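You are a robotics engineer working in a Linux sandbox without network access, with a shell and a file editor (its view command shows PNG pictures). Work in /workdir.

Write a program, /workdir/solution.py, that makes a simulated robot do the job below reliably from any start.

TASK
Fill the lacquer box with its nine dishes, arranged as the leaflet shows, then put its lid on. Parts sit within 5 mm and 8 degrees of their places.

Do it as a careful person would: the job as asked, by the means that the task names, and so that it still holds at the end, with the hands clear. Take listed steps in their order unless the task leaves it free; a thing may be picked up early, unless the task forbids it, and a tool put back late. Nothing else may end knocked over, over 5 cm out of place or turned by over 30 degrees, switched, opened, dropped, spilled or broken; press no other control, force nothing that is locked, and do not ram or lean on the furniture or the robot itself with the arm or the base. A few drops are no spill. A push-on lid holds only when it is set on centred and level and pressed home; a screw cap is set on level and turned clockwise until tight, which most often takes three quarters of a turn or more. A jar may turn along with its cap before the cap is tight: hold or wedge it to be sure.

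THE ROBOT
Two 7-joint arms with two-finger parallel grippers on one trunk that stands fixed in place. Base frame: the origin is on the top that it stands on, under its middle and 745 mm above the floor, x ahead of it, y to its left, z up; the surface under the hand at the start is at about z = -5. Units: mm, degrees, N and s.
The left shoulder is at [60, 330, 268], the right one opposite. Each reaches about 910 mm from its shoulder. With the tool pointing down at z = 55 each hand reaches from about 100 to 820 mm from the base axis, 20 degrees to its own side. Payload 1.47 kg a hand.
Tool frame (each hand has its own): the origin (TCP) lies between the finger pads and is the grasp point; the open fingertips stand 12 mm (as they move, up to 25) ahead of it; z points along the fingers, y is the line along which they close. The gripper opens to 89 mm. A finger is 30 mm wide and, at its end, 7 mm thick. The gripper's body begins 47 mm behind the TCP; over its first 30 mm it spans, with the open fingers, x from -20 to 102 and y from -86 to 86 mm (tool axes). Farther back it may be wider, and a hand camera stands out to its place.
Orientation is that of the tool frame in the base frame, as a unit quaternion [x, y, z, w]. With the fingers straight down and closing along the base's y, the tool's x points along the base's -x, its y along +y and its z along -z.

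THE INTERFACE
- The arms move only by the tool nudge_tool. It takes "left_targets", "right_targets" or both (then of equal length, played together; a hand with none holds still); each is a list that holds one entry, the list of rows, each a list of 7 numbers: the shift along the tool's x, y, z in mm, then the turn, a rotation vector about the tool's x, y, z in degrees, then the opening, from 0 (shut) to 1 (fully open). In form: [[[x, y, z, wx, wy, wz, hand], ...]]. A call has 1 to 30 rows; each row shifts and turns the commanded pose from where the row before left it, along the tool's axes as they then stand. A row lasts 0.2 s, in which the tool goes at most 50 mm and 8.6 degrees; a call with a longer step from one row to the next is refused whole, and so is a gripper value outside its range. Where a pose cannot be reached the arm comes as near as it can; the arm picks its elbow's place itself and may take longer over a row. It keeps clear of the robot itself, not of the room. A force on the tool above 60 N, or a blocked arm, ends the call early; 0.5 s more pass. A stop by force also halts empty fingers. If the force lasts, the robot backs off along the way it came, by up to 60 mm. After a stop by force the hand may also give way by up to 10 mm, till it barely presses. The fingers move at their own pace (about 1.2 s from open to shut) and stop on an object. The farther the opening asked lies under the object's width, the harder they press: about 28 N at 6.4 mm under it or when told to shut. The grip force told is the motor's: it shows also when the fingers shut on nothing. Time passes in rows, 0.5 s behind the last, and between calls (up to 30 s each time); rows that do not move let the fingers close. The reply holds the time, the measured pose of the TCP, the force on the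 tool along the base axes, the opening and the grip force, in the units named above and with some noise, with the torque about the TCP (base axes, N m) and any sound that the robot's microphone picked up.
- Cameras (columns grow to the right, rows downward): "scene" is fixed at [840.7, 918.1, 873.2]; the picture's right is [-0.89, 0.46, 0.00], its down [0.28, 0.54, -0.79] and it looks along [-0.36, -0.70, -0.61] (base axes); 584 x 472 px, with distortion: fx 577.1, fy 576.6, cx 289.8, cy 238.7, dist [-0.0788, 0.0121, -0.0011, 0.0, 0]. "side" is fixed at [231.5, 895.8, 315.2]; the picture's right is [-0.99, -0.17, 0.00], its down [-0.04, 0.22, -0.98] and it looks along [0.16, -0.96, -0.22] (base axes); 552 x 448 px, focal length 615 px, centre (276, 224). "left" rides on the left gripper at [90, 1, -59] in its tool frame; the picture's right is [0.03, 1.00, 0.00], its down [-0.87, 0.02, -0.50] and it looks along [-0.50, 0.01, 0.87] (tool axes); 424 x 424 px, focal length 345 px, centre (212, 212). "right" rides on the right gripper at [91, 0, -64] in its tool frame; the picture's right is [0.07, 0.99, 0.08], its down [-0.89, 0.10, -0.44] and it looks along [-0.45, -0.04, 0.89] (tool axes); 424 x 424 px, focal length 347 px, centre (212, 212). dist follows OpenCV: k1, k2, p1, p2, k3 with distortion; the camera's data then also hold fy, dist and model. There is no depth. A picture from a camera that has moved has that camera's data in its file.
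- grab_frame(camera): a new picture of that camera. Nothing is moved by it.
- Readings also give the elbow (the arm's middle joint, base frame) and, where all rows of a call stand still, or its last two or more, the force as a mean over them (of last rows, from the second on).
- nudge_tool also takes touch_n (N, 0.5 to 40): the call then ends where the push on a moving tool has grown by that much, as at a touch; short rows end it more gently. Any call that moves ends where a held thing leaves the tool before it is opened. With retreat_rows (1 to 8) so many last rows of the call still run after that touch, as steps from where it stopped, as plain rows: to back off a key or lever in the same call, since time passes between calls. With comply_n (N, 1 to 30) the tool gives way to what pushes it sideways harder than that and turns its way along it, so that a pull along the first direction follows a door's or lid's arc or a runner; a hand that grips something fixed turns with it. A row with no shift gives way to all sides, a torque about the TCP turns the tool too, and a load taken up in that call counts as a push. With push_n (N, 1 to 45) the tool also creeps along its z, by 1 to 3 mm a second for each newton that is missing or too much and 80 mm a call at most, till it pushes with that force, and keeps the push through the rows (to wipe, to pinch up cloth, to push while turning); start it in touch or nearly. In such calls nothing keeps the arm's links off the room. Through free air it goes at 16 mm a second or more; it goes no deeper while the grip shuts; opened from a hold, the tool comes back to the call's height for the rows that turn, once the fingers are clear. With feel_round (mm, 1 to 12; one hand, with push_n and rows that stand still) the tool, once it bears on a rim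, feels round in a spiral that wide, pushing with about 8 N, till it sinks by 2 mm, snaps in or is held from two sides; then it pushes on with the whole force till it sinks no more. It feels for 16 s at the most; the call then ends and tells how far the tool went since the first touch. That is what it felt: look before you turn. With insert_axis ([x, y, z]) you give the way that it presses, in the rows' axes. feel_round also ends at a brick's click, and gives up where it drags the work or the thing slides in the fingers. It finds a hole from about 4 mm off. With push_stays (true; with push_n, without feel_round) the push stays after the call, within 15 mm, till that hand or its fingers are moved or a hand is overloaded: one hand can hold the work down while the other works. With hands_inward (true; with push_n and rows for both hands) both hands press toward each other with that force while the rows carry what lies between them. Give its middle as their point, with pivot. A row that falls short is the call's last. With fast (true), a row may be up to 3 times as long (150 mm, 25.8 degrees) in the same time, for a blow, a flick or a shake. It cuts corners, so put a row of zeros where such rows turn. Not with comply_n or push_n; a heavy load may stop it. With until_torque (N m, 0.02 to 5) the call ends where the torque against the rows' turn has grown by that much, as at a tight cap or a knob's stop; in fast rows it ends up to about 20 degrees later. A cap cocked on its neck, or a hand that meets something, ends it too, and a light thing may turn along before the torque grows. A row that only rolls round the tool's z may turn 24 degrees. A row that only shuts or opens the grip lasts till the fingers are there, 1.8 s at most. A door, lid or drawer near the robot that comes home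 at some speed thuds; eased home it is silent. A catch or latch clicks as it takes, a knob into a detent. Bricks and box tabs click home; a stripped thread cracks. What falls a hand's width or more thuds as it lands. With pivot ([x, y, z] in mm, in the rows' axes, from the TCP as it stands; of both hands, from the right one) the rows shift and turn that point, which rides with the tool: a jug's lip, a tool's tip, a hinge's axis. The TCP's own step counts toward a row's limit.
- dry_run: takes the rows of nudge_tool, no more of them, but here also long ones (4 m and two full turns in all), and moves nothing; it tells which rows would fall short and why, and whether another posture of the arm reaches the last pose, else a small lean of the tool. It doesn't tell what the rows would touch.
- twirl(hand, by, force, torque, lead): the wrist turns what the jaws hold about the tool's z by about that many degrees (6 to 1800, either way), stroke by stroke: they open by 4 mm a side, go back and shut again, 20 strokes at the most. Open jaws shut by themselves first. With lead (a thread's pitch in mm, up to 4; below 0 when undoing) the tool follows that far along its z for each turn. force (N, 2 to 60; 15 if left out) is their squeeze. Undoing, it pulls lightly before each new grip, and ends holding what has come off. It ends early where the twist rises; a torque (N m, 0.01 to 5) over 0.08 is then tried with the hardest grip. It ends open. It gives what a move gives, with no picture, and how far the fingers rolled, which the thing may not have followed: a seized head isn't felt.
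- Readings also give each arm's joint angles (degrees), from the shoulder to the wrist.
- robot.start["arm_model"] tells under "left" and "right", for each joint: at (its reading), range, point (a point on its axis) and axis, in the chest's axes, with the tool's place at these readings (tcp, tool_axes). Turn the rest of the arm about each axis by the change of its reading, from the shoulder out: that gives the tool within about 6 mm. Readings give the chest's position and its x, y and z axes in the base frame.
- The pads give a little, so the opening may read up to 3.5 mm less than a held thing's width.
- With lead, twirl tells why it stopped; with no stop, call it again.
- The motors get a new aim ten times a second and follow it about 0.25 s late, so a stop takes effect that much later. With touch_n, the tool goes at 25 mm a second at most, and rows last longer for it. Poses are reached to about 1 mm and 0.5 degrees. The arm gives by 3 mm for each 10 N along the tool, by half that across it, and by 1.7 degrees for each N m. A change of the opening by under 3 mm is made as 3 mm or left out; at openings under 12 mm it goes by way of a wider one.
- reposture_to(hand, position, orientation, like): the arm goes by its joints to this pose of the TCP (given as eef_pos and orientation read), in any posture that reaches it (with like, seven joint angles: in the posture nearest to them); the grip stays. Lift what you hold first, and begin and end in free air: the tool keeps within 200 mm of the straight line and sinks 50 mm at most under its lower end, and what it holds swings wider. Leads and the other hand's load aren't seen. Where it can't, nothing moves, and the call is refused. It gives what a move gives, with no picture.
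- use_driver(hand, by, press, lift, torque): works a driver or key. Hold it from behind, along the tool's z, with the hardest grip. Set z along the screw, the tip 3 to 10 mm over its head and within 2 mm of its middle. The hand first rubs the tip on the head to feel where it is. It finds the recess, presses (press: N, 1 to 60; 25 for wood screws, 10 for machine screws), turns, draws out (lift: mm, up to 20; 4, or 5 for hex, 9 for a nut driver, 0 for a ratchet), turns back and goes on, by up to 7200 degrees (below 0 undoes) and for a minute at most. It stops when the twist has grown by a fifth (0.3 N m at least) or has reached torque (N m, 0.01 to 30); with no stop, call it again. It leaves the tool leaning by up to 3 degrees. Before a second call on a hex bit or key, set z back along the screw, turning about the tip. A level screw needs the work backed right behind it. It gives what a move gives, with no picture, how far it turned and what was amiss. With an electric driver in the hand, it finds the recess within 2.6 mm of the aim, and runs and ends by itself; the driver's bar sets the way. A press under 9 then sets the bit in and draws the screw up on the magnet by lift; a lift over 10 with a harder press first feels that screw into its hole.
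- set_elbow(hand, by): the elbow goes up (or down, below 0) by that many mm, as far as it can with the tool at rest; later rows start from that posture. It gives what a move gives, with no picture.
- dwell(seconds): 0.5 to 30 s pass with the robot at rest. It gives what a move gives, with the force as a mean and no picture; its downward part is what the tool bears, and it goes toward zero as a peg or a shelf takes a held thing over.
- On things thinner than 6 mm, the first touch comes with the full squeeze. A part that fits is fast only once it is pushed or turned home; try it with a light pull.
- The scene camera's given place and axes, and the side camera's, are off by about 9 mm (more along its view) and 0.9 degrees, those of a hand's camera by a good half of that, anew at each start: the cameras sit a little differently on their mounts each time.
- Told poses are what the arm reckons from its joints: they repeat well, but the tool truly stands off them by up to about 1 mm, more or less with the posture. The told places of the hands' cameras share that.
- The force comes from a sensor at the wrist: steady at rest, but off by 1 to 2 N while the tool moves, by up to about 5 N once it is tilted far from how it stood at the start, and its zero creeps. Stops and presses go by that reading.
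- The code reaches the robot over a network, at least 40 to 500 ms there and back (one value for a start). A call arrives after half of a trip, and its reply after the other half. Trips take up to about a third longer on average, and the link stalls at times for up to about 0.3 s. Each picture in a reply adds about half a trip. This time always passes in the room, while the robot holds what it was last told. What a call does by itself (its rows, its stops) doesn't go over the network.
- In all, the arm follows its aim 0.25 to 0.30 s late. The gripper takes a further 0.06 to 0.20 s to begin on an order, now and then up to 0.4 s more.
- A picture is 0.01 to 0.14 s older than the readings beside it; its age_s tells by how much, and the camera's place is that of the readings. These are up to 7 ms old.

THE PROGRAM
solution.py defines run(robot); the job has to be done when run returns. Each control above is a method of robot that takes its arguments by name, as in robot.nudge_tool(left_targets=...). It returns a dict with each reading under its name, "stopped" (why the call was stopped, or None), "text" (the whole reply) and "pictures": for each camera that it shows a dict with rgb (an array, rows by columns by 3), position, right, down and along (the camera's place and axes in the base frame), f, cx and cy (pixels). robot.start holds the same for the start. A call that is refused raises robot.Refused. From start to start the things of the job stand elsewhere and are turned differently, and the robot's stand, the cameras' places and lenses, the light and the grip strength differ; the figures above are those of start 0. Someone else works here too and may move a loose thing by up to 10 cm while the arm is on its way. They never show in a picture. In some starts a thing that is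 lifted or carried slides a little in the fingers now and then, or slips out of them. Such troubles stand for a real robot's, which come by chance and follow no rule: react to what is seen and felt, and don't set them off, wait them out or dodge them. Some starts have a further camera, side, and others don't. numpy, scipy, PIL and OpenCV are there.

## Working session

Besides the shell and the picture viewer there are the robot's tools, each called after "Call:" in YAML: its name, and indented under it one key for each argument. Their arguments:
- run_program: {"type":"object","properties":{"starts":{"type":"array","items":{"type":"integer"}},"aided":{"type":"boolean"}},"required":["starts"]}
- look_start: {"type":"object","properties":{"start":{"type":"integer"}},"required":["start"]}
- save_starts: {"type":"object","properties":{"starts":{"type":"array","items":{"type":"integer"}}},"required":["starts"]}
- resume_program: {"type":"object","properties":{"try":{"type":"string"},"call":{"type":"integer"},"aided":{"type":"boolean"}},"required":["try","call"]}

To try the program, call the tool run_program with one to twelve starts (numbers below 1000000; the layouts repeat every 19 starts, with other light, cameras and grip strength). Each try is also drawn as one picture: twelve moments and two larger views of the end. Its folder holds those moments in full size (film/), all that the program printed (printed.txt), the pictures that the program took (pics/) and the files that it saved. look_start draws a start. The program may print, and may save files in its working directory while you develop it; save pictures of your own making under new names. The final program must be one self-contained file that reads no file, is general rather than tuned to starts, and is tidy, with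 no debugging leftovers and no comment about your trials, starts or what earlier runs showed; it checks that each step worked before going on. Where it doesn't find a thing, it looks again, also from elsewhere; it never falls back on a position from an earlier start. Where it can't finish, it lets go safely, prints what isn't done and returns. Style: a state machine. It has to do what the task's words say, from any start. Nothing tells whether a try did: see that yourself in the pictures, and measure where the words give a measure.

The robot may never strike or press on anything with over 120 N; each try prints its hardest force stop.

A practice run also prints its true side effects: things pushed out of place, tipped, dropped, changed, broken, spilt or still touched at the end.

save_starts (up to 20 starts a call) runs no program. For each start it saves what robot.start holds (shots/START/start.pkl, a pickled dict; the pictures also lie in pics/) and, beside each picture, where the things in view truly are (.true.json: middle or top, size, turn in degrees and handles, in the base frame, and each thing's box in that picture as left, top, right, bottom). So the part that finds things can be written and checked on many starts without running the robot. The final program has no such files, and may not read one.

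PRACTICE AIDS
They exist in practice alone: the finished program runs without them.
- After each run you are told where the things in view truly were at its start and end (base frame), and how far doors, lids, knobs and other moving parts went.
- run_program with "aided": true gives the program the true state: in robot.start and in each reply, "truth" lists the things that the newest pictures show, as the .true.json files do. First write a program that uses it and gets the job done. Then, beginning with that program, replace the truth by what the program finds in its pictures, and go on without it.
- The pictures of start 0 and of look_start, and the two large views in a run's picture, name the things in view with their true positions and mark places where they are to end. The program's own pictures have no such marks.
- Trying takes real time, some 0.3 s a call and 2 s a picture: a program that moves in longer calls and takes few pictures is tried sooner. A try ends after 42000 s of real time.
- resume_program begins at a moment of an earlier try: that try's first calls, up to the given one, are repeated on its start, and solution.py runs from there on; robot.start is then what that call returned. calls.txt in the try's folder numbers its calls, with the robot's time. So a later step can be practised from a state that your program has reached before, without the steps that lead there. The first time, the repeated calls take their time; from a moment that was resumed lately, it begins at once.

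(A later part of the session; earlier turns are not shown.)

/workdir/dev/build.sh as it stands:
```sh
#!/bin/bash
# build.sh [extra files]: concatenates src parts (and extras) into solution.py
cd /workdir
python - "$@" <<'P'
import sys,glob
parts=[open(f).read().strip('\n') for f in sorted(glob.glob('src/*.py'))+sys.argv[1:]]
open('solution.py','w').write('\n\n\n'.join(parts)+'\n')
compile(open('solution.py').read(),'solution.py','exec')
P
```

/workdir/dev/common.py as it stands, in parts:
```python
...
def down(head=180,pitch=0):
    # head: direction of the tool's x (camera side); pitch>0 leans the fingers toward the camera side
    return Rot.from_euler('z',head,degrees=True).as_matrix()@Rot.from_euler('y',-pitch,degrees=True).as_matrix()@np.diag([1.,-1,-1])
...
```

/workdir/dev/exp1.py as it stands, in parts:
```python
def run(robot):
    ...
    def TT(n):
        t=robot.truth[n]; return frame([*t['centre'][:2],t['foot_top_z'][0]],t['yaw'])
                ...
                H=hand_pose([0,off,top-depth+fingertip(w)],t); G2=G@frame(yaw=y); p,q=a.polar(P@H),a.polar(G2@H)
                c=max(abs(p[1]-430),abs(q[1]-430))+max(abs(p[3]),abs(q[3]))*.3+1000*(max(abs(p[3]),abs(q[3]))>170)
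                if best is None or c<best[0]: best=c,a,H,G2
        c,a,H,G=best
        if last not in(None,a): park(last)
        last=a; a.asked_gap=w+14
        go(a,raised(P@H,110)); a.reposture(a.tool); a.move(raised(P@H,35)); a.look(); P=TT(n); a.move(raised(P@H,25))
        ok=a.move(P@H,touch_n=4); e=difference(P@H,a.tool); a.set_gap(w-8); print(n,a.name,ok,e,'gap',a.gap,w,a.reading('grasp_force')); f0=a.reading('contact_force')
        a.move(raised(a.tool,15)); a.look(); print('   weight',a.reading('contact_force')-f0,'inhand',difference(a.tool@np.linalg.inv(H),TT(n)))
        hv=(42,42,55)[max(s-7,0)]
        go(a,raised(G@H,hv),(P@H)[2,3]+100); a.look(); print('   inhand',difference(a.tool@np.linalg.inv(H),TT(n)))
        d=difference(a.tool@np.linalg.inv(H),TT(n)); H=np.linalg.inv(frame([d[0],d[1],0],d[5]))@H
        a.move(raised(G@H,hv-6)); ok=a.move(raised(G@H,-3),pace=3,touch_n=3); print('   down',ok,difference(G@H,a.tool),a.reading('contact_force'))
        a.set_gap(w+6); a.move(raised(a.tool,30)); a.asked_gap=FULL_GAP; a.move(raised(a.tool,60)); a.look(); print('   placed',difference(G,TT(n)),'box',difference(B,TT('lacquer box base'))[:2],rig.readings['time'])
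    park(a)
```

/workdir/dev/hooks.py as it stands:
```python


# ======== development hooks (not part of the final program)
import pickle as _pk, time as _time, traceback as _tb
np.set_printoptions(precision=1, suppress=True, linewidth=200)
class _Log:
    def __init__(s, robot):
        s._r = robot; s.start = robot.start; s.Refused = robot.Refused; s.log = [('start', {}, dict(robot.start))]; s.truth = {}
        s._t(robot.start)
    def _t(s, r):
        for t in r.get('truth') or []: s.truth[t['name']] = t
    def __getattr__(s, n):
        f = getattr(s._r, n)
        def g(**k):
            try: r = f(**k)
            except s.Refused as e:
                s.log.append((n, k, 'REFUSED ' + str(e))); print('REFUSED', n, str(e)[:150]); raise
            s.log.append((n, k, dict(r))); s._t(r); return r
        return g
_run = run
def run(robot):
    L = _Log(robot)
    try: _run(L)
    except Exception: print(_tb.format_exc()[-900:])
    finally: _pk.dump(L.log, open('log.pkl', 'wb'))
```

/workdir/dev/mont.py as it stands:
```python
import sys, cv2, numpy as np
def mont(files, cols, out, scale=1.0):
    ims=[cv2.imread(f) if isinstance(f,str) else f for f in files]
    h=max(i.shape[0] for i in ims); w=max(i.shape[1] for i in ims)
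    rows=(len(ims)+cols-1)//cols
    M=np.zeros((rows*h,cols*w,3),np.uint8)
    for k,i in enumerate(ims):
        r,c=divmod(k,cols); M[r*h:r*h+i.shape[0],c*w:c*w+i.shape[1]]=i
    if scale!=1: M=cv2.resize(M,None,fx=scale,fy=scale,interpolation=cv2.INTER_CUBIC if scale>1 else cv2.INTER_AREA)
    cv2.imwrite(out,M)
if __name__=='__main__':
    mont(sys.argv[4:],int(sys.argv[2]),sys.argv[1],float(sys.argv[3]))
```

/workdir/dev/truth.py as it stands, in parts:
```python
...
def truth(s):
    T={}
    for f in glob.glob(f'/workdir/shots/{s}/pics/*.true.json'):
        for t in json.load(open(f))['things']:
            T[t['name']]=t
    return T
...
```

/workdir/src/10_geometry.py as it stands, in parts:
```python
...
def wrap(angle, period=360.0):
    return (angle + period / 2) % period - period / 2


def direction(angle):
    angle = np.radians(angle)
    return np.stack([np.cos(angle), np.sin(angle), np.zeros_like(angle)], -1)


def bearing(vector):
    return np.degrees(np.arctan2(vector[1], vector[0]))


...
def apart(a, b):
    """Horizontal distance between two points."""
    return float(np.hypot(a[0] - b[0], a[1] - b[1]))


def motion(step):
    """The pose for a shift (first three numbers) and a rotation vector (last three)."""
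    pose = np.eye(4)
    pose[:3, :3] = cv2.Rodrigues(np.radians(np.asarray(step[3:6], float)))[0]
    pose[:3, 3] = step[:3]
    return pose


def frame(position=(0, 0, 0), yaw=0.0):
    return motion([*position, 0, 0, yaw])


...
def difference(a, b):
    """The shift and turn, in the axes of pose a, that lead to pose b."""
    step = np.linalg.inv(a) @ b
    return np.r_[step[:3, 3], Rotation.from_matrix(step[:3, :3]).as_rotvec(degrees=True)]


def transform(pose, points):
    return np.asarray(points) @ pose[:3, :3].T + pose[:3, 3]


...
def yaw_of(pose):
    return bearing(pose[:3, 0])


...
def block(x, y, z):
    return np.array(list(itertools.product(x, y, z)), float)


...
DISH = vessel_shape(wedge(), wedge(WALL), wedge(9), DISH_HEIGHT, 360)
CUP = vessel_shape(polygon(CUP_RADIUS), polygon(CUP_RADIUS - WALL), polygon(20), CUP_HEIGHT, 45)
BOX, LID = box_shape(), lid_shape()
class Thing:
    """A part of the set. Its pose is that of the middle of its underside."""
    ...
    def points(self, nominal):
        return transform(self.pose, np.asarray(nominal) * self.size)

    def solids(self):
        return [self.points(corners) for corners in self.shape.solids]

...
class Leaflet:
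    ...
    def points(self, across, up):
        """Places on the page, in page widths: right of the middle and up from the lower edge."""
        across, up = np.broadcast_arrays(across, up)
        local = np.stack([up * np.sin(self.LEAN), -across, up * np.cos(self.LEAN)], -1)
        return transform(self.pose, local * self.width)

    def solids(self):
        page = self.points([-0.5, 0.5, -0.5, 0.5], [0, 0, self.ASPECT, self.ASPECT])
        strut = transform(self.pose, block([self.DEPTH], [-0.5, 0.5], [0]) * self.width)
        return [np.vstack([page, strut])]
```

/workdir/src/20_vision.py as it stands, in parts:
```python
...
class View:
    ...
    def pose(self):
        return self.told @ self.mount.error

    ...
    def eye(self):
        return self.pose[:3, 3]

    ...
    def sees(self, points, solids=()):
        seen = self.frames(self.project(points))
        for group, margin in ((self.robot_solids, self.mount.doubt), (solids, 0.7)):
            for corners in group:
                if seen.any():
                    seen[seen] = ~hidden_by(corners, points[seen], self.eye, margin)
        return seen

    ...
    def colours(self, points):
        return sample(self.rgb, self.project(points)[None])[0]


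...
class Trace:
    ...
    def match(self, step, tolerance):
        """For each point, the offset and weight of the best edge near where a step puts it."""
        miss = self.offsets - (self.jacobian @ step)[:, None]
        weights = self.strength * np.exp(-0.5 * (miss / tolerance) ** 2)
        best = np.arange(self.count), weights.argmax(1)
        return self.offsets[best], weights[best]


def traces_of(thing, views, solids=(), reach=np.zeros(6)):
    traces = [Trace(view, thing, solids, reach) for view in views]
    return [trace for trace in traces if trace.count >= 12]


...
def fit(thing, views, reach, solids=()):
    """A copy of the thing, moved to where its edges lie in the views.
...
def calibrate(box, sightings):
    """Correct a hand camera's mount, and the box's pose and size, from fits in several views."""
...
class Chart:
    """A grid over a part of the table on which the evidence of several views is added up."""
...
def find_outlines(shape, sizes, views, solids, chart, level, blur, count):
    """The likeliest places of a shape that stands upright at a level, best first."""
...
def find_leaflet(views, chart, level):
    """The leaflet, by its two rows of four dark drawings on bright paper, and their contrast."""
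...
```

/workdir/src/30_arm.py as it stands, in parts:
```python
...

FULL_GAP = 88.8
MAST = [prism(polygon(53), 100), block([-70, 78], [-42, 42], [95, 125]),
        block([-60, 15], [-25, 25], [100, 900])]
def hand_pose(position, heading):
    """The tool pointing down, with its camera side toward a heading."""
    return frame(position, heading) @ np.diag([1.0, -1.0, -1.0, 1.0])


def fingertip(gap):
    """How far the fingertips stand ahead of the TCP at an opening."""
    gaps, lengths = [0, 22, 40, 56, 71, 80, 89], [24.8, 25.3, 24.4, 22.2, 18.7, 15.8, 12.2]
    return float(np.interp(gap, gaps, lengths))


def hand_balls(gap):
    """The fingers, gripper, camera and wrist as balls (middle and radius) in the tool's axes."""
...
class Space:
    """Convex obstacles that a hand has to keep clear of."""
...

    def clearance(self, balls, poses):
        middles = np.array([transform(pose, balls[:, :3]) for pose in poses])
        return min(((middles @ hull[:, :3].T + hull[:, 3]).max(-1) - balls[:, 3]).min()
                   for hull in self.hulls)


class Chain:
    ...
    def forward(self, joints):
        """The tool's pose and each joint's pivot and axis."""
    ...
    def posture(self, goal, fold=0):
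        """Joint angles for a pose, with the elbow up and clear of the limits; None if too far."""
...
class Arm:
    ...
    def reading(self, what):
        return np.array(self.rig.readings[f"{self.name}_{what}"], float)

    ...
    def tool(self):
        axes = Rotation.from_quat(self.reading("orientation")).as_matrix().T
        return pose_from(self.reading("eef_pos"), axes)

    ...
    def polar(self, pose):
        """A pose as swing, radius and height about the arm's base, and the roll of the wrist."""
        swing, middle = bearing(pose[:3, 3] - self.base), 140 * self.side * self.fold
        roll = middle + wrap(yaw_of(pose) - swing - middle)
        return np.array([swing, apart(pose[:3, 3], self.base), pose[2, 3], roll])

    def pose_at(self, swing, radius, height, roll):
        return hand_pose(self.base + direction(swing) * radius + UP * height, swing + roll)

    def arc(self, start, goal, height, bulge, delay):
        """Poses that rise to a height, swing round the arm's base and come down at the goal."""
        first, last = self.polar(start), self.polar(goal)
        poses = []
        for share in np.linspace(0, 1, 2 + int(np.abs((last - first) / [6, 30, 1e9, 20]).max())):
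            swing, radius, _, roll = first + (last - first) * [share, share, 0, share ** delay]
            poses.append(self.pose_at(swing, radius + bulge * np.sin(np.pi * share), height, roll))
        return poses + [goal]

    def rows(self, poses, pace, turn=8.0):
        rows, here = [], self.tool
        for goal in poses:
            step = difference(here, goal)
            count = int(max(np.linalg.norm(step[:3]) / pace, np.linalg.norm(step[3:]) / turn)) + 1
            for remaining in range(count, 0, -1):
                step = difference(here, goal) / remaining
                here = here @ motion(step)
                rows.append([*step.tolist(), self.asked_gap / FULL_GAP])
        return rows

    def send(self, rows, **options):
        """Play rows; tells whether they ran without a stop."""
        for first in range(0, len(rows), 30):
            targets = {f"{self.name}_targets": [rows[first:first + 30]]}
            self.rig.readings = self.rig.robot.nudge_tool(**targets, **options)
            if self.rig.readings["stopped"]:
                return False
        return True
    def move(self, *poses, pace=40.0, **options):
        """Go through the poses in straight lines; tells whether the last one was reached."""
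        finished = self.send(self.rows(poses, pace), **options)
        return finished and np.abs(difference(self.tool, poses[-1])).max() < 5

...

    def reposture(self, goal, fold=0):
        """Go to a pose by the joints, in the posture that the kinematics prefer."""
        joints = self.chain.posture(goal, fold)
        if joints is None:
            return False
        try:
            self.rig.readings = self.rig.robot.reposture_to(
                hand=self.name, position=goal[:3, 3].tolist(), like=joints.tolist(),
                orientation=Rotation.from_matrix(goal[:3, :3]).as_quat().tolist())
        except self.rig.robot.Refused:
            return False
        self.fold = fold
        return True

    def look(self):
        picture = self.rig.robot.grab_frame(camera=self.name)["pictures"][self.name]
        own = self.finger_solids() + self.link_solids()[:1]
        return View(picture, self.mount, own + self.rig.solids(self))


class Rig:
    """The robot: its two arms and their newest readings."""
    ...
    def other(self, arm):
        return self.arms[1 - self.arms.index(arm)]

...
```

Call:
run_program:
  starts: [13]
  aided: true

```text
start 13: the program ran to its end; ended at 292 s after 185 calls; force stops 0; side effects: none; picture: runs/009_start13/film.png
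truly, at the start (base frame, mm): lacquer box base middle [402.0, -23.0, 7.0], turned -92.0 degrees; jujube dish middle [518.0, -303.0, 12.0], turned 76.0 degrees; rice puff dish middle [179.0, 80.0, 12.0], turned -158.0 degrees; ginkgo nut dish middle [312.0, -422.0, 12.0], turned -55.0 degrees; dried apricot dish middle [405.0, -312.0, 12.0], turned 2.0 degrees; black sesame sweet dish middle [558.0, 146.0, 12.0], turned -161.0 degrees; pine pollen sweet dish middle [450.0, -201.0, 12.0], turned -102.0 degrees; berry sweet dish middle [207.0, -114.0, 12.0], turned 175.0 degrees; walnut dish middle [428.0, 131.0, 12.0], turned 14.0 degrees; pine nut cup middle [293.0, -221.0, 20.0], turned 15.0 degrees; lacquer box lid middle [506.0, 326.0, 37.0], turned 28.0 degrees; lacquer box leaflet middle [709.0, -26.0, 123.0], turned -91.0 degrees; shed crock middle [693.0, -557.0, 75.0], turned -132.0 degrees
truly, at the end (base frame, mm): lacquer box base middle [410.0, -25.0, 7.0], turned -94.0 degrees; jujube dish middle [241.0, -22.0, 26.0], turned 168.0 degrees; rice puff dish middle [358.0, -67.0, 39.0], turned -145.0 degrees; ginkgo nut dish middle [403.0, -84.0, 20.0], turned -94.0 degrees; dried apricot dish middle [446.0, -71.0, 20.0], turned -49.0 degrees; black sesame sweet dish middle [443.0, 13.0, 27.0], turned -2.0 degrees; pine pollen sweet dish middle [466.0, -32.0, 20.0], turned -4.0 degrees; berry sweet dish middle [386.0, 34.0, 28.0], turned 74.0 degrees; walnut dish middle [351.0, -14.0, 27.0], turned 98.0 degrees; pine nut cup middle [408.0, -25.0, 58.0], turned 45.0 degrees; lacquer box lid middle [410.0, -27.0, 80.0], turned -4.0 degrees
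.4 27.3
   weight [-0.1 -0.4 -0.9] inhand [ 0.3  0.6  0.   0.3  0.3 -0.1]
   inhand [-0.1  0.1 -0.7  0.  -0.3  0. ]
   down False [  0.6   0.1 -32.8   0.1   0.1  -0.1] [0.1 0.2 0.4]
   placed [-14.9 -23.2 -19.5   0.    0.   21. ] box [-0.  0.] 103.3
ginkgo nut dish right True [-0.2  0.1  0.5  0.5  0.  -0.2] gap 58.4 58.4 27.7
   weight [ 0.2  0.  -0.9] inhand [ 0.2  0.1  0.6 -0.1 -0.3 -0.2]
   inhand [-0.1  0.4  0.3 -0.2 -0.1 -0.2]
   down False [  0.8   0.3 -32.4  -0.   -0.2  -0. ] [ 0.3 -0.3  0.3]
   placed [ -2.8 -13.   -0.5   0.    0.   15. ] box [-0.  0.] 124.4
berry sweet dish left True [ 0.1 -0.5  0.5 -0.2  0.  -0.1] gap 58.4 58.4 27.4
   weight [ 0.2  0.1 -0.6] inhand [ 0.2  0.2  0.4 -0.   0.2 -0.1]
   inhand [ 0.2  0.3 -0.1  0.1 -0.2 -0.1]
   down False [  0.6  -0.6 -36.9  -0.3  -0.2  -0. ] [ 0.1  0.  -0.6]
   placed [ -3.9  18.   -5.5   0.    0.  -17. ] box [ 7.1 -1.8] 155.4
walnut dish left True [ 0.5 -0.7 -0.2  0.  -0.3 -0.2] gap 58.4 58.4 28.0
   weight [ 0.1  0.4 -0.5] inhand [ 0.1 -0.6  0.6 -0.4 -0.  -0.2]
   inhand [ 0.2  0.9  0.2  0.2 -0.1  0.1]
   down False [ -0.5   4.1 -44.6  -0.2   0.3  -0.1] [0.1 0.  1.4]
   placed [-18.9  46.1 -21.5   0.    0.  -36. ] box [0. 0.] 178.4
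rice puff dish right True [-1.1  0.3 -0.2  0.1  0.1 -0.2] gap 58.4 58.4 27.4
   weight [ 0.3 -0.1 -0.5] inhand [-0.2 -1.1  0.6 -0.  -0.2 -0.2]
   inhand [-0.5  0.  -7.6  0.   0.   0.1]
   down False [  0.7   0.9 -38.4  -0.   -0.1  -0.1] [-0.7 -0.2  1.4]
   placed [ 4.2 -0.4 -0.5  0.   0.   5. ] box [0. 0.] 208.6
jujube dish right True [-0.3  0.2  0.6  0.5  0.2  0.4] gap 58.4 58.4 27.6
   weight [ 0.   0.3 -0.8] inhand [0.2 0.6 1.1 0.2 0.5 0.3]
  short [-6.1 -5.  18.6  0.5 -1.2 -0.1] None
   inhand [ 0.4  1.3  3.8  1.2 -0.5  0.1]
   down False [ -6.   -2.1 -24.4   1.   -0.3  -0.6] [ 0.3 -1.   2.7]
   placed [ 97.4  10.   -0.5   0.    0.  164. ] box [0. 0.] 231.3
pine nut cup left True [-0.1 -0.2  0.1  0.   0.   0.4] gap 58.1 58.0 27.4
   weight [ 0.1  0.2 -0.3] inhand [-0.7  0.3  0.4  0.1 -0.1  0.4]
   inhand [-0.3  0.8 -6.2 -0.1 -0.2  0. ]
   down False [  0.6   1.8 -39.5  -0.6  -0.1   0. ] [-2.  -1.7  0.5]
   placed [-3.7  1.9 24.5  0.   0.   4. ] box [0. 0.] 262.6
lacquer box lid left True [-0.3 -0.2  0.3 -0.2  0.1 -0.1] gap 25.7 26.0 27.6
   weight [ 0.2 -0.5 -3.4] inhand [-0.5 -0.7  1.2  0.   0.   0.1]
   inhand [-1.2 -0.2 -0.3  0.   0.1  0. ]
   down False [ -1.  -0. -48.   0.   0.   0.] [ 0.3 -0.1 -3.9]
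   placed [ 0.1 -2.  13.   0.   0.   0. ] box [0. 0.] 285.4
```

```bash
cd /workdir && head -c 1500 runs/009_start13/printed.txt; cd dev; cat > t.py <<'E'
from off import *
L=pickle.load(open('/workdir/runs/009_start13/log.pkl','rb'))
for i,(n,k,r) in enumerate(L):
    if 'touch_n' in k and k['touch_n']==3: print(i,r['stopped'],r['text'][:300] if i<45 else '')
E
python t.py
```

```text
{'name': 'walnut dish', 'centre': [428.0, 131.0, 12.0], 'size': [58.0, 72.0, 32.0], 'yaw': 14.0, 'tilt': 0, 'foot_top_z': [-4.0, 28.0]}
pine pollen sweet dish right True [-0.6 -0.2  1.2  0.3 -0.   0.1] gap 58.4 58.4 27.5
   weight [ 0.4  0.5 -0.8] inhand [ 0.1  1.   1.5  0.  -0.3  0.1]
  short [ 19.3   5.6  50.   -0.2   0.2 -11.9] stopped in row 23 (right hand): the held thing left the tool; the commanded pose is now the measured one
   inhand [-12.3 -31.5 -97.7   0.3   0.  -69.1]
   down False [-0.2  0.3 -8.9 -0.3  0.2  0.2] [ 0.   0.  -0.2]
   placed [-30.9 -50.6  -5.5   0.    0.  -79. ] box [1. 0.] 38.9
black sesame sweet dish left True [ 0.8 -0.2  0.5 -0.1 -0.2  0. ] gap 58.4 58.4 26.8
   weight [-0.1  0.1 -0.9] inhand [0.3 1.7 0.6 0.2 0.1 0. ]
  short [-1.   3.5  6.5 -1.   0.   0.2] None
   inhand [-1.4  1.2 -4.  -0.   1.  -0.2]
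   down False [  2.8  -1.  -44.7   1.1   0.4  -0.2] [-0.1  0.2 -0.3]
   placed [ 1.8 -0.8 35.5  0.   0.  -0. ] box [-0.  0.] 75.3
dried apricot dish right True [-0.3 -0.9  0.1 -0.2 -0.3 -0.1] gap 58.4 58.4 27.3
   weight [-0.1 -0.4 -0.9] inhand [ 0.3  0.6  0.   0.3  0.3 -0.1]
   inhand [-0.1  0.1 -0.7  0.  -0.3  0. ]
   down False [  0.6   0.1 -32.8   0.1   0.1  -0.1] [0.1 0.2 0.4]
   placed [-14.9 -23.2 -19.5   0.    0.   21. ] box [-0.  0.] 103.3
ginkgo nut dish right True [-0.2  0.1  0.5  0.5  0.  -0.2] gap 58.4 58.4 27.7
   weight [ 0.2  0.  -0.9] inhand [ 0.2  0.1  0.6 -0.1 -0.3 -0.2]
   inhand [-0.1  0.4  0.3 -0.2 -0.1 -0.2]
   down False [16 stopped in row 12 (right hand): the force on the tool changed by as much as was asked; the commanded pose now lies on the row's line, as far along as the tool got time: 35.0
left_eef_pos: [208.1, 505.9, 329.7]
left_orientation: [0.939, -0.343, -0.001, 0.002]
left_contact_force: [-0.1, 0.4, -0.2]
left_wrist_torque: [-0.05, -0.02, 0.0]
left_finger_gap: 88.8
left_grasp_force: 0.0
left_joint angles: [-11.5, -55.1, -21.6, 138.3, -17.6, 94.7, -65.8]
left_elbow: [-1
36 stopped in row 3 (left hand): the force on the tool changed by as much as was asked; the commanded pose now lies on the row's line, as far along as the tool got time: 72.0
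left_eef_pos: [465.5, -29.1, 87.8]
left_orientation: [-0.697, 0.717, -0.009, 0.004]
left_contact_force: [-0.1, 0.2, -0.3]
left_wrist_torque: [-0.01, -0.02, -0.01]
left_finger_gap: 59.7
left_grasp_force: 27.8
left_joint angles: [14.7, 26.0, 29.4, 111.0, -17.8, 46.3, -37.9]
left_elbow: [218
55 stopped in row 3 (right hand): the force on the tool changed by as much as was asked; the commanded pose now lies on the row's line, as far along as the tool got 
72 stopped in row 3 (right hand): the force on the tool changed by as much as was asked; the commanded pose now lies on the row's line, as far along as the tool got 
91 stopped in row 2 (left hand): the force on the tool changed by as much as was asked; the commanded pose now lies on the row's line, as far along as the tool got 
108 stopped in row 2 (left hand): the force on the tool changed by as much as was asked; the commanded pose now lies on the row's line, as far along as the tool got 
127 stopped in row 2 (right hand): the force on the tool changed by as much as was asked; the commanded pose now lies on the row's line, as far along as the tool got 
144 stopped in row 2 (right hand): the force on the tool changed by as much as was asked; the commanded pose now lies on the row's line, as far along as the tool got 
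163 stopped in row 2 (left hand): the force on the tool changed by as much as was asked; the commanded pose now lies on the row's line, as far along as the tool got 
180 stopped in row 3 (left hand): the force on the tool changed by as much as was asked; the commanded pose now lies on the row's line, as far along as the tool got 
```

View /workdir/runs/009_start13/film.png

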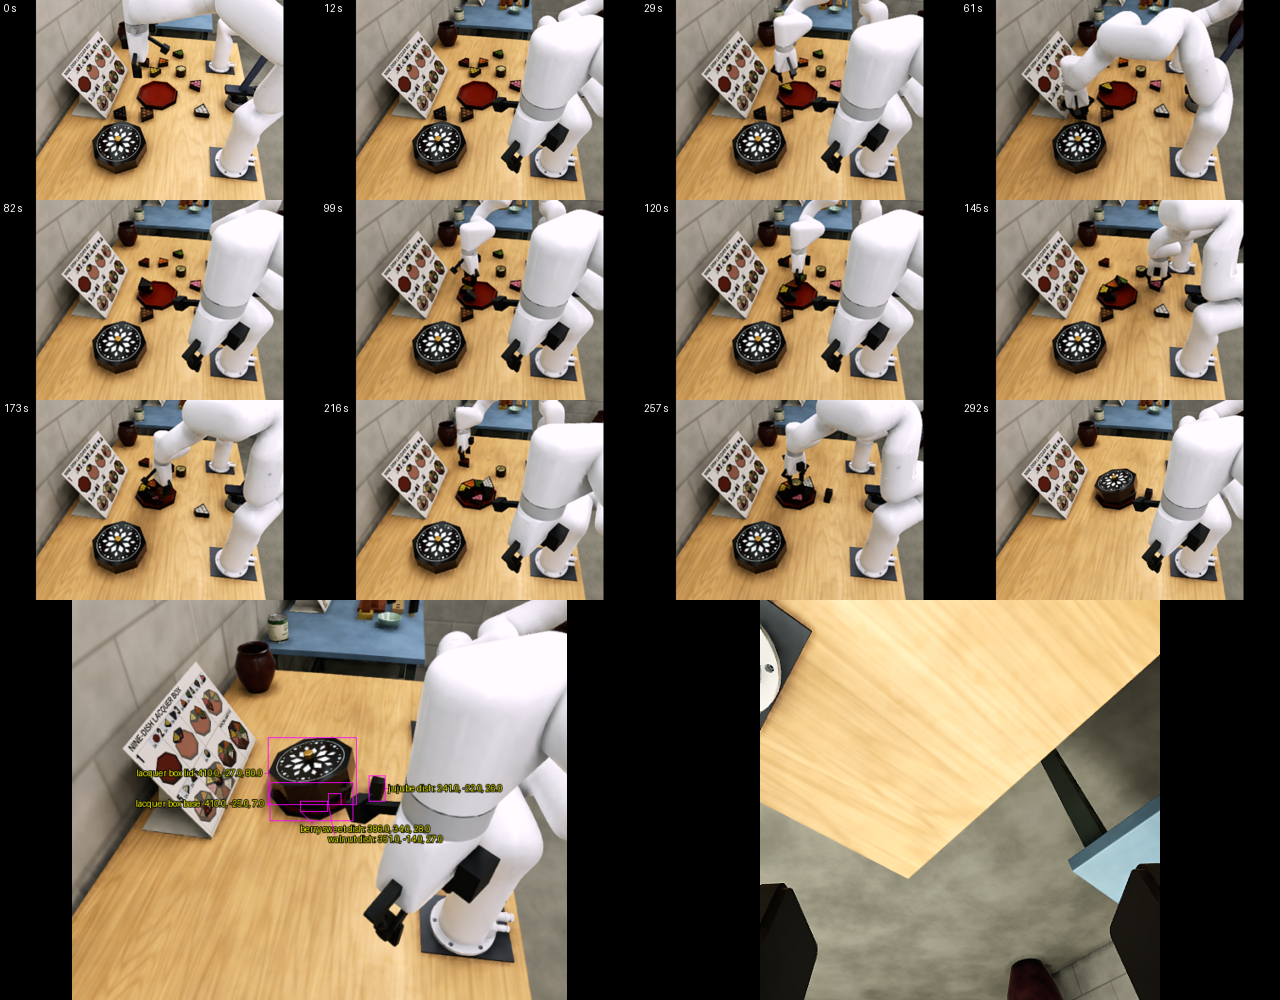

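```bash
cd /workdir && sed -i 's/(P@H)\[2,3\]+100)/(P@H)[2,3]+hv+20)/' dev/exp1.py && sed -i "s/print('   weight',a.reading('contact_force')-f0,'inhand',difference(a.tool@np.linalg.inv(H),TT(n)))/pass/" dev/exp1.py && dev/build.sh dev/exp1.py dev/hooks.py
```

```text
(no output)
```

Call:
run_program:
  starts: [32]
  aided: true

```text
start 32: the program ran to its end; ended at 312 s after 184 calls; force stops 0; side effects: none; picture: runs/010_start32/film.png
truly, at the start (base frame, mm): lacquer box base middle [402.0, -23.0, 7.0], turned -92.0 degrees; jujube dish middle [518.0, -303.0, 12.0], turned 76.0 degrees; rice puff dish middle [179.0, 80.0, 12.0], turned -158.0 degrees; ginkgo nut dish middle [312.0, -422.0, 12.0], turned -55.0 degrees; dried apricot dish middle [405.0, -312.0, 12.0], turned 2.0 degrees; black sesame sweet dish middle [558.0, 146.0, 12.0], turned -161.0 degrees; pine pollen sweet dish middle [450.0, -201.0, 12.0], turned -102.0 degrees; berry sweet dish middle [207.0, -114.0, 12.0], turned 175.0 degrees; walnut dish middle [428.0, 131.0, 12.0], turned 14.0 degrees; pine nut cup middle [293.0, -221.0, 20.0], turned 15.0 degrees; lacquer box lid middle [506.0, 326.0, 37.0], turned 28.0 degrees; lacquer box leaflet middle [709.0, -26.0, 123.0], turned -91.0 degrees
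truly, at the end (base frame, mm): lacquer box base middle [352.0, -23.0, 7.0], turned -94.0 degrees; jujube dish middle [241.0, 75.0, 26.0], turned -45.0 degrees; rice puff dish middle [303.0, -20.0, 27.0], turned 175.0 degrees; ginkgo nut dish middle [344.0, -79.0, 20.0], turned -96.0 degrees; dried apricot dish middle [391.0, -70.0, 20.0], turned -49.0 degrees; black sesame sweet dish middle [413.0, -28.0, 20.0], turned -4.0 degrees; pine pollen sweet dish middle [399.0, 16.0, 20.0], turned 41.0 degrees; berry sweet dish middle [358.0, 38.0, 20.0], turned 86.0 degrees; walnut dish middle [315.0, 24.0, 20.0], turned 133.0 degrees; pine nut cup middle [357.0, -22.0, 55.0], turned 38.0 degrees; lacquer box lid middle [360.0, 24.0, 65.0], turned -6.0 degrees
right True [ 0.1 -0.3 -0.2  0.5  0.1  0.1] gap 58.5 58.4 27.3
   inhand [ 0.2 -0.7 -0.9 -0.   0.1  0.1]
   down False [ 0.1 -0.7 -1.3  0.   0.1  0. ] [ 0.2 -0.5  0.7]
   placed [-0.2 -0.   0.5  0.   0.  -0. ] box [-0.  0.] 39.2
black sesame sweet dish left True [ 0.1  0.   0.4 -0.3  0.   0. ] gap 58.5 58.4 27.3
   inhand [-0.4  0.1  0.9 -0.1 -0.4  0.6]
   down False [ -0.    0.4 -14.7  -0.1  -0.2   0.1] [-0.1 -0.1  0.8]
   placed [-0.2 -1.9  0.5  0.   0.  -0. ] box [-0.  0.] 76.7
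dried apricot dish right True [-0.1  0.5 -0.4  0.2  0.1  0.4] gap 58.8 58.4 27.0
   inhand [ 0.9  0.7 -0.5 -0.4 -0.1  0.9]
   down False [  0.7   0.1 -14.6  -0.1  -0.1  -0.1] [-0.3 -0.2  0.5]
   placed [-1.5 -1.5  0.5  0.   0.  -2. ] box [-0.  0.] 108.4
ginkgo nut dish right True [-0.3  0.3  0.2 -0.1  0.2 -0.2] gap 58.5 58.4 26.5
   inhand [-0.5 -0.1  0.2  0.1 -0.1  0.3]
   down False [  0.6   0.3 -32.8   0.    0.   -0.1] [ 0.2 -0.2  0.6]
   placed [-5.1 -6.1  0.5  0.   0.  -2. ] box [-0.  0.] 131.2
berry sweet dish left True [-0.5  0.8  0.7  0.   0.2  0.1] gap 58.5 58.4 27.3
   inhand [ 0.1 -0.   0.6  0.2  0.  -0.2]
   down False [ -0.5   0.1 -14.9  -0.   -0.1   0.3] [-0.3  0.3  1. ]
   placed [-0.2 -0.9  0.5  0.   0.  -0. ] box [-0.  0.] 165.4
walnut dish left True [-0.  -0.2  0.  -0.2 -0.1  0. ] gap 58.5 58.4 27.6
   inhand [ 0.5 -0.8  0.2 -0.  -0.4  0.1]
   down False [  0.1   0.5 -14.9   0.1   0.1   0. ] [-0.4 -0.4  0.3]
   placed [-0.2 -0.   0.5  0.   0.  -1. ] box [-0.  0.] 190.6
rice puff dish right True [ 0.   0.4  0.8  0.  -0.2  0.4] gap 58.5 58.4 27.7
   inhand [ 0.2  0.3  1.   0.  -0.1  0.1]
   down False [  0.6   0.4 -32.3   0.    0.   -0.5] [-0.5 -0.6  1.2]
   placed [-11.6 -16.7 -15.5   0.    0.   15. ] box [-0.  0.] 221.9
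jujube dish right True [ 0.4  0.2  0.3 -0.  -0.1 -0.1] gap 58.5 58.4 27.4
   inhand [-0.9  0.4 -0.2  0.3 -0.5 -0.1]
   down False [  1.8   3.8 -40.4  -0.3   0.7  -0. ] [ 0.2 -0.5 -0.4]
   placed [-12.2  -1.3  28.5   0.    0.   -3. ] box [-50.   -1.7] 245.9
pine nut cup left True [-0.2 -0.1  0.3  0.2 -0.1 -0.1] gap 58.0 58.0 27.0
   inhand [ 0.4  0.5  0.5  0.  -0.1  0.3]
   down False [  0.6  -0.7 -32.1  -0.1   0.    0. ] [-0.1  0.4  1. ]
   placed [ 6.5 -1.7 21.5  0.   0.  -2. ] box [ 0. -0.] 280.5
lacquer box lid left True [-0.   0.3  0.  -0.  -0.1  0.1] gap 25.5 26.0 27.3
   inhand [ -1.9  -2.3 -10.6  -0.2   0.2   0. ]
   down False [  0.2  -0.1 -36.1   0.2   0.1   0. ] [0.2 0.2 0.9]
   placed [ 4.7 47.4 -7.   0.   0.  -2. ] box [ 0. -0.] 305.8
```

```bash
cd /workdir/dev && cat > off.py <<'E'
"""offline helpers: load the src parts and saved shots"""
import sys,glob,pickle,os,time
sys.path.insert(0,'/workdir/dev')
for f in sorted(glob.glob('/workdir/src/*.py')): exec(compile(open(f).read(),f,'exec'))
from truth import truth
from mont import mont
np.set_printoptions(precision=2,suppress=True,linewidth=170)
def shape_of(n): return DISH if 'dish' in n else CUP if 'cup' in n else BOX if 'base' in n else LID if 'box lid' in n else None
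def true_things(T,k=None):
    if isinstance(T,list): T={t['name']:t for t in T}
    k=k or np.mean([T[n]['size'][0]/d for n,d in(('lacquer box base',208),('lacquer box lid',203)) if n in T])
    out={}
    for n,t in T.items():
        s=shape_of(n)
        if s: out[n]=Thing(s,frame([*t['centre'][:2],t['foot_top_z'][0]],t['yaw']),k,n)
    return out
def draw(view,things,scale=2,solids=(),flip=True,gamma=.75):
    im=cv2.resize((255*(view.rgb[...,::-1]/255)**gamma).astype(np.uint8),None,fx=scale,fy=scale,interpolation=cv2.INTER_CUBIC)
    for t in things:
        for tr in traces_of(t,[view],list(solids)+[s for o in things if o is not t for s in o.solids()]):
            w=tr.match(np.zeros(6),1.2)[1]
            for q,ww in zip(tr.pixels,w): cv2.circle(im,tuple((((q+.5)*scale-.5)*16).astype(int)),18,(0,255,0) if ww>.4 else (255,80,255),-1,cv2.LINE_AA,4)
    return im[::-1,::-1].copy() if flip else im
class Fake:
    class Refused(Exception): pass
    def __init__(s,st): s.start=st
    def grab_frame(s,camera): return {'pictures':{camera:s.pic}}
def old_views(path,n):
    S=pickle.load(open(path,'rb')); st=pickle.load(open(f'/workdir/shots/{n}/start.pkl','rb'))
    rig=Rig(Fake(st)); V=[]
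    for s in S:
        if s['cam']=='scene': continue
        rig.readings=s['reading']; rig.robot.pic=s; a=rig.arms[s['cam']=='right']; v=a.look(); v.tag=s['tag']; v.cam=s['cam']; v.truth=s['truth']; V.append(v)
    return V
def old_survey(n): return old_views(f'/workdir/runs/008_start{n}/shots.pkl',n)
def log_views(path):
    L=pickle.load(open(glob.glob(f'/workdir/runs/{path}/log.pkl')[0],'rb')); rig=Rig(Fake(L[0][2])); V=[]; T={}
    for i,(n,k,r) in enumerate(L):
        if isinstance(r,str): continue
        for t in r.get('truth') or []: T[t['name']]=t
        if 'left_eef_pos' in r: rig.readings=r
        if n=='grab_frame' and k['camera'] in('left','right'):
            c=k['camera']; rig.robot.pic=r['pictures'][c]; a=rig.arms[c=='right']; v=a.look(); v.i=i; v.cam=c; v.truth=dict(T); v.tool=a.tool; v.gap=a.gap; V.append(v)
    return V
E
cat > t.py <<'E'
from off import *
V=old_views('/workdir/runs/004_start0/shots.pkl',0); TT=true_things(truth(0)); rng=np.random.default_rng(0); ims=[]
for cam in('right','left'):
    S=[]
    b=TT['lacquer box base']; g=Thing(BOX,b.pose@frame([10,-8,3],4),b.size*.95)
    for v in V:
        if v.cam==cam and v.tag=='base':
            t0=time.time(); f=fit(g,[v],[25,25,30,1.5,1.5,8]); print(cam,difference(b.pose,f.pose),round(f.quality,2),round(time.time()-t0,2)); S.append((v,f)); ims.append(draw(v,[f],1))
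    t0=time.time(); q=calibrate(g,S); print(q,difference(b.pose,g.pose),g.size,b.size,difference(np.eye(4),S[0][0].mount.error),time.time()-t0)
mont(ims,5,'/workdir/view/a.png',.9)
E
python t.py
```

```text
right [-1.45 12.53 11.13  0.88  0.18 -0.58] 0.89 0.1
right [ 2.95  5.54 14.73  0.44 -0.32 -0.44] 0.83 0.09
right [14.33 -1.09  7.8  -0.01 -0.7  -0.57] 0.89 0.1
right [ 4.91 -3.07 14.62 -0.36 -0.5  -0.47] 0.84 0.09
right [-0.16 -9.98  8.41 -0.62 -0.03 -0.55] 0.9 0.07
right [-11.96 -10.08   6.34  -0.4    0.62  -0.65] 0.86 0.08
right [-10.21  -0.77   8.12  -0.11   0.65  -0.57] 0.89 0.08
right [-8.15  0.69 18.9   0.44  0.44 -0.47] 0.8 0.06
0.7945293497509557 [-0.47  0.17  0.11  0.    0.   -0.27] 0.9587811357356572 0.9659316976127321 [ 1.68  3.22  3.8  -0.72  0.18 -0.19] 0.2939181327819824
left [16.17  4.21 10.17  0.09 -0.2  -0.58] 0.91 0.11
left [ 9.39 -7.8  14.9  -0.32 -0.02 -0.43] 0.87 0.09
left [ 0.73 -4.5  18.64 -0.24  0.13 -0.48] 0.81 0.1
left [-6.9  -8.57 11.69  0.14  0.12 -0.41] 0.9 0.06
left [-12.83  -0.87  14.68  -0.08   0.26  -0.5 ] 0.86 0.08
left [-4.36  2.47 18.46  0.01  0.15 -0.51] 0.82 0.09
left [-1.52 12.43 14.86  0.32 -0.01 -0.45] 0.88 0.08
0.8031680201372591 [-0.38  0.08  0.62  0.    0.   -0.5 ] 0.9613335880249719 0.9659316976127321 [ 1.09  3.68  7.18 -0.18 -0.05 -0.01] 0.28709959983825684
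```

View /workdir/view/a.png

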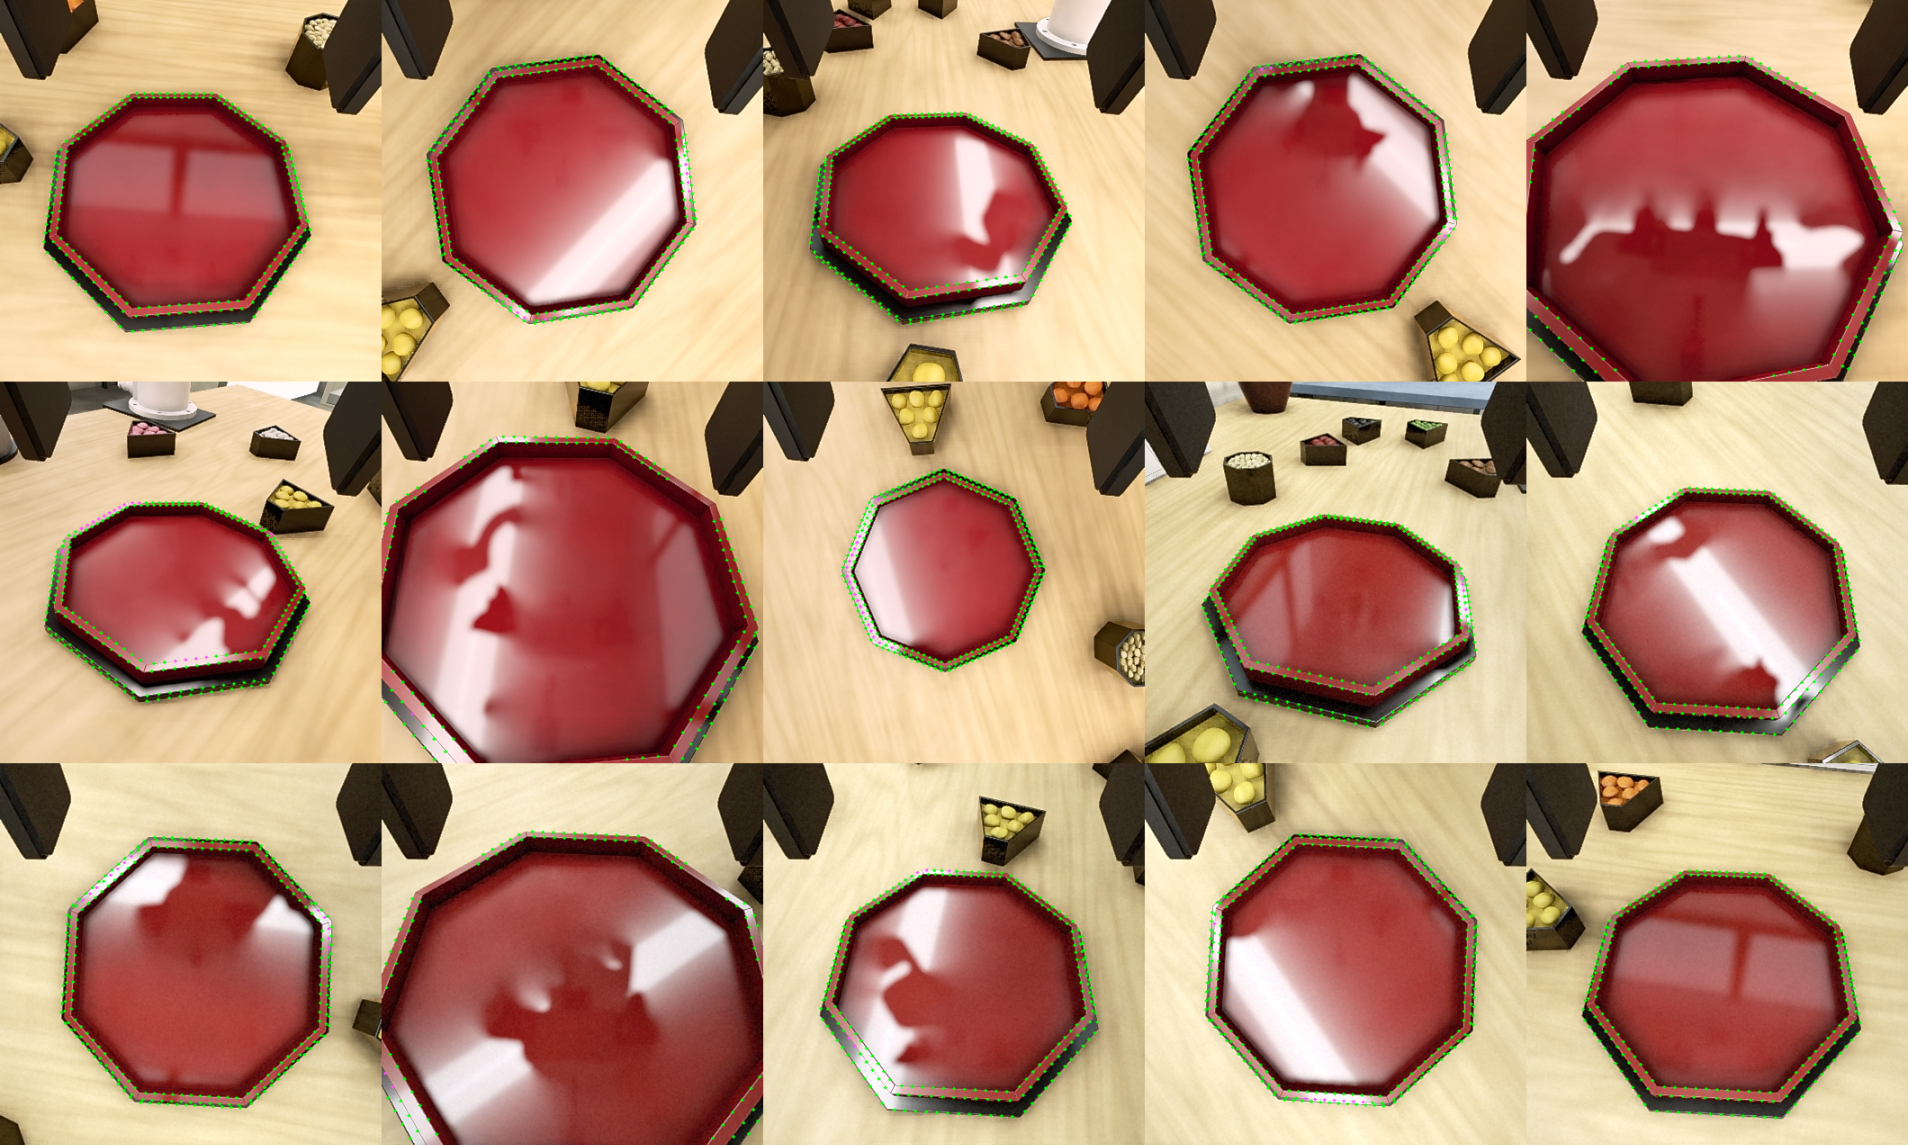

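```bash
cd /workdir && python - <<'E'
s=open('src/30_arm.py').read()
s=s.replace('''    def clearance(self, balls, poses):
        middles = np.array([transform(pose, balls[:, :3]) for pose in poses])
        return min(((middles @ hull[:, :3].T + hull[:, 3]).max(-1) - balls[:, 3]).min()
                   for hull in self.hulls)
''','''    def clearance(self, balls, poses):
        """For each pose, the least distance of the balls from any obstacle."""
        middles = np.array([transform(pose, balls[:, :3]) for pose in poses])
        return np.min([((middles @ hull[:, :3].T + hull[:, 3]).max(2) - balls[:, 3]).min(1)
                       for hull in self.hulls], 0)
''')
a=s.index('    def arc(self'); b=s.index('    def rows(self')
s=s[:a]+'''    def arc(self, start, goal, height, bulge, delay):
        """Level poses that swing round the arm's base, from above one pose to above another."""
        first, last = self.polar(start), self.polar(goal)
        swing, radius, _, roll = last - first
        length = np.hypot(np.radians(swing) * max(first[1], last[1]), abs(radius) + 3 * abs(bulge))
        poses = []
        for share in np.linspace(0, 1, 2 + int(max(length / 30, abs(swing + roll) / 7.5))):
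            swing, radius, _, roll = first + (last - first) * [share, share, 0, share ** delay]
            poses.append(self.pose_at(swing, radius + bulge * np.sin(np.pi * share), height, roll))
        return poses

    def route(self, start, goal, space, balls, margin=14.0):
        """The lowest way between two poses that keeps clear of the obstacles; None if none does."""
        ends = list(zip((start, goal), space.clearance(balls, [start, goal])))
        nearest = min(NEAR_REACH, self.polar(start)[1], self.polar(goal)[1]) - 1
        lifts, bulges, delays = (0, 15, 30, 50, 80, 140, 220, 300), (0, 70, -70), (1, 0.5, 2.5)
        for lift, bulge, delay in itertools.product(lifts, bulges, delays):
            poses = self.arc(start, goal, max(start[2, 3], goal[2, 3]) + lift, bulge, delay)
            places = np.array(poses)[:, :3, 3]
            needed = np.min([room - 1 + 0.15 * np.linalg.norm((places - end[:3, 3])[:, :2], axis=1)
                             for end, room in ends], 0)
            if (min(apart(place, self.base) for place in places) > nearest and places[0, 2] < 480
                    and (space.clearance(balls, poses) > np.minimum(needed, margin)).all()):
                return poses + [goal]
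        return None

'''+s[b:]
s=s.replace('FULL_GAP = 88.8\n','FULL_GAP, NEAR_REACH = 88.8, 230.0\n')
s=s.replace('''def fingertip(gap):''','''def viewpoint(target, heading, distance, pitch):
    """The tool pose whose camera looks at a target; a pitch of 28 looks straight down."""
    pose = hand_pose(target, heading) @ motion([0, 0, 0, 0, pitch, 0])
    return pose @ frame(np.array([0.42, 0, -0.91]) * distance - [90, 0, -61])


def fingertip(gap):''')
s=s.replace('''    def reposture(self, goal, fold=0):''','''    def reaches(self, goal, fold=0):
        roll = wrap(yaw_of(goal) - bearing(goal[:3, 3] - self.base) - 140 * self.side * fold)
        return abs(roll) < 170 and self.chain.posture(goal, fold) is not None

    def straighten(self):
        """Bring the elbow and wrist back to their preferred posture if they have drifted."""
        joints, wanted = self.reading("joint angles"), self.chain.posture(self.tool, self.fold)
        if wanted is not None and np.abs(wanted - joints).max() > 15:
            halfway = self.chain.forward((joints + wanted) / 2)[0]
            if np.abs(difference(self.tool, halfway)).max() < 0.2 * (self.tool[2, 3] - 100):
                self.reposture(self.tool, self.fold)

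    def reposture(self, goal, fold=0):''')
open('src/30_arm.py','w').write(s)
s=open('src/10_geometry.py').read()
s+='''

    def wall(self):
        """All that lies behind the leaflet, which is taken to be a wall."""
        return transform(self.pose, block([self.DEPTH * self.width, 900], [-1500, 1500], [0, 1500]))
'''
s=s.replace('''strut])]


    def wall''','''strut])]

    def wall''')
open('src/10_geometry.py','w').write(s)
E
cat > dev/exp2.py <<'E'
def run(robot):
    rig=Rig(robot); solids=[]
    def travel(a,goal):
        r=a.route(a.tool,goal,Space(solids+rig.solids(a)),hand_balls(a.gap)) if a.reaches(goal) else None
        if r is None: print('no route',a.name,a.polar(goal),a.reaches(goal)); return False
        ok=a.move(*r)
        if not ok: print('short',a.name,a.polar(goal),difference(a.tool,goal),rig.readings['stopped'],a.reading('joint angles'))
        a.straighten(); return ok
    def look_at(a,target,roll,dist,pitch=0):
        for turn in (0,25,-25,50,-50,80,-80):
            g=viewpoint(target,bearing(target-a.base)+roll+turn,dist,pitch)
            if Space(solids+rig.solids(a)).clearance(hand_balls(a.gap),[g])[0]>25 and a.reaches(g) and a.polar(g)[1]>NEAR_REACH:
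                travel(a,g); return a.look()
        print('no view',a.name,roll,pitch)
    def park(a):
        for sw,roll in itertools.product((50,25,0),(-90,-130)):
            g=a.pose_at(sw*a.side,240,330,roll*a.side)
            if Space(solids+rig.solids(a)).clearance(hand_balls(a.gap),[g])[0]>-60: return travel(a,g)
        print('no park')
    V=[]
    def st(a,roll): p=np.array([290,200*a.side,430.]); return hand_pose(p,bearing(p-a.base)+roll*a.side)
    for a in rig.arms: travel(a,st(a,-144))
    for a in rig.arms:
        for roll in (-144,-72,0,72,144): travel(a,st(a,roll)); V.append(a.look())
    L,c=find_leaflet(V,Chart((-100,-800),(1000,800),8),-5); solids+=L.solids()+[L.wall()+direction(yaw_of(L.pose))*70]
    F=find_outlines(BOX,(.92,.96,1,1.04,1.08),V,L.solids(),Chart((-50,-650),(800,650),4),-5,4,4)
    def red(t):
        p=t.points(block(range(-60,61,15),range(-60,61,15),[8])); c=np.vstack([v.colours(p)[v.sees(p)] for v in V]); return (c[:,0]>1.6*c[:,1]+10).mean()
    print([(round(f.quality,2),round(red(f),2)) for f in F]); box=max(F,key=lambda f:f.quality*red(f))
    solids.append(block([-400,1200],[-1200,1200],[-100,90]))
    for a in rig.arms:
        park(rig.other(a))
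        for roll,dist,pitch in((120,260,22),(60,300,-15),(0,330,0),(-60,260,22),(-120,300,-15)): look_at(a,box.position,roll*a.side,dist,pitch)
    p=L.points(.365,.15); a=min(rig.arms,key=lambda a:abs(apart(a.base,p)-500)); park(rig.other(a))
    look_at(a,p,wrap(yaw_of(L.pose)+180-bearing(p-a.base)),330,-15); print(rig.readings['time'])
E
dev/build.sh dev/exp2.py dev/hooks.py
```

```text
(no output)
```

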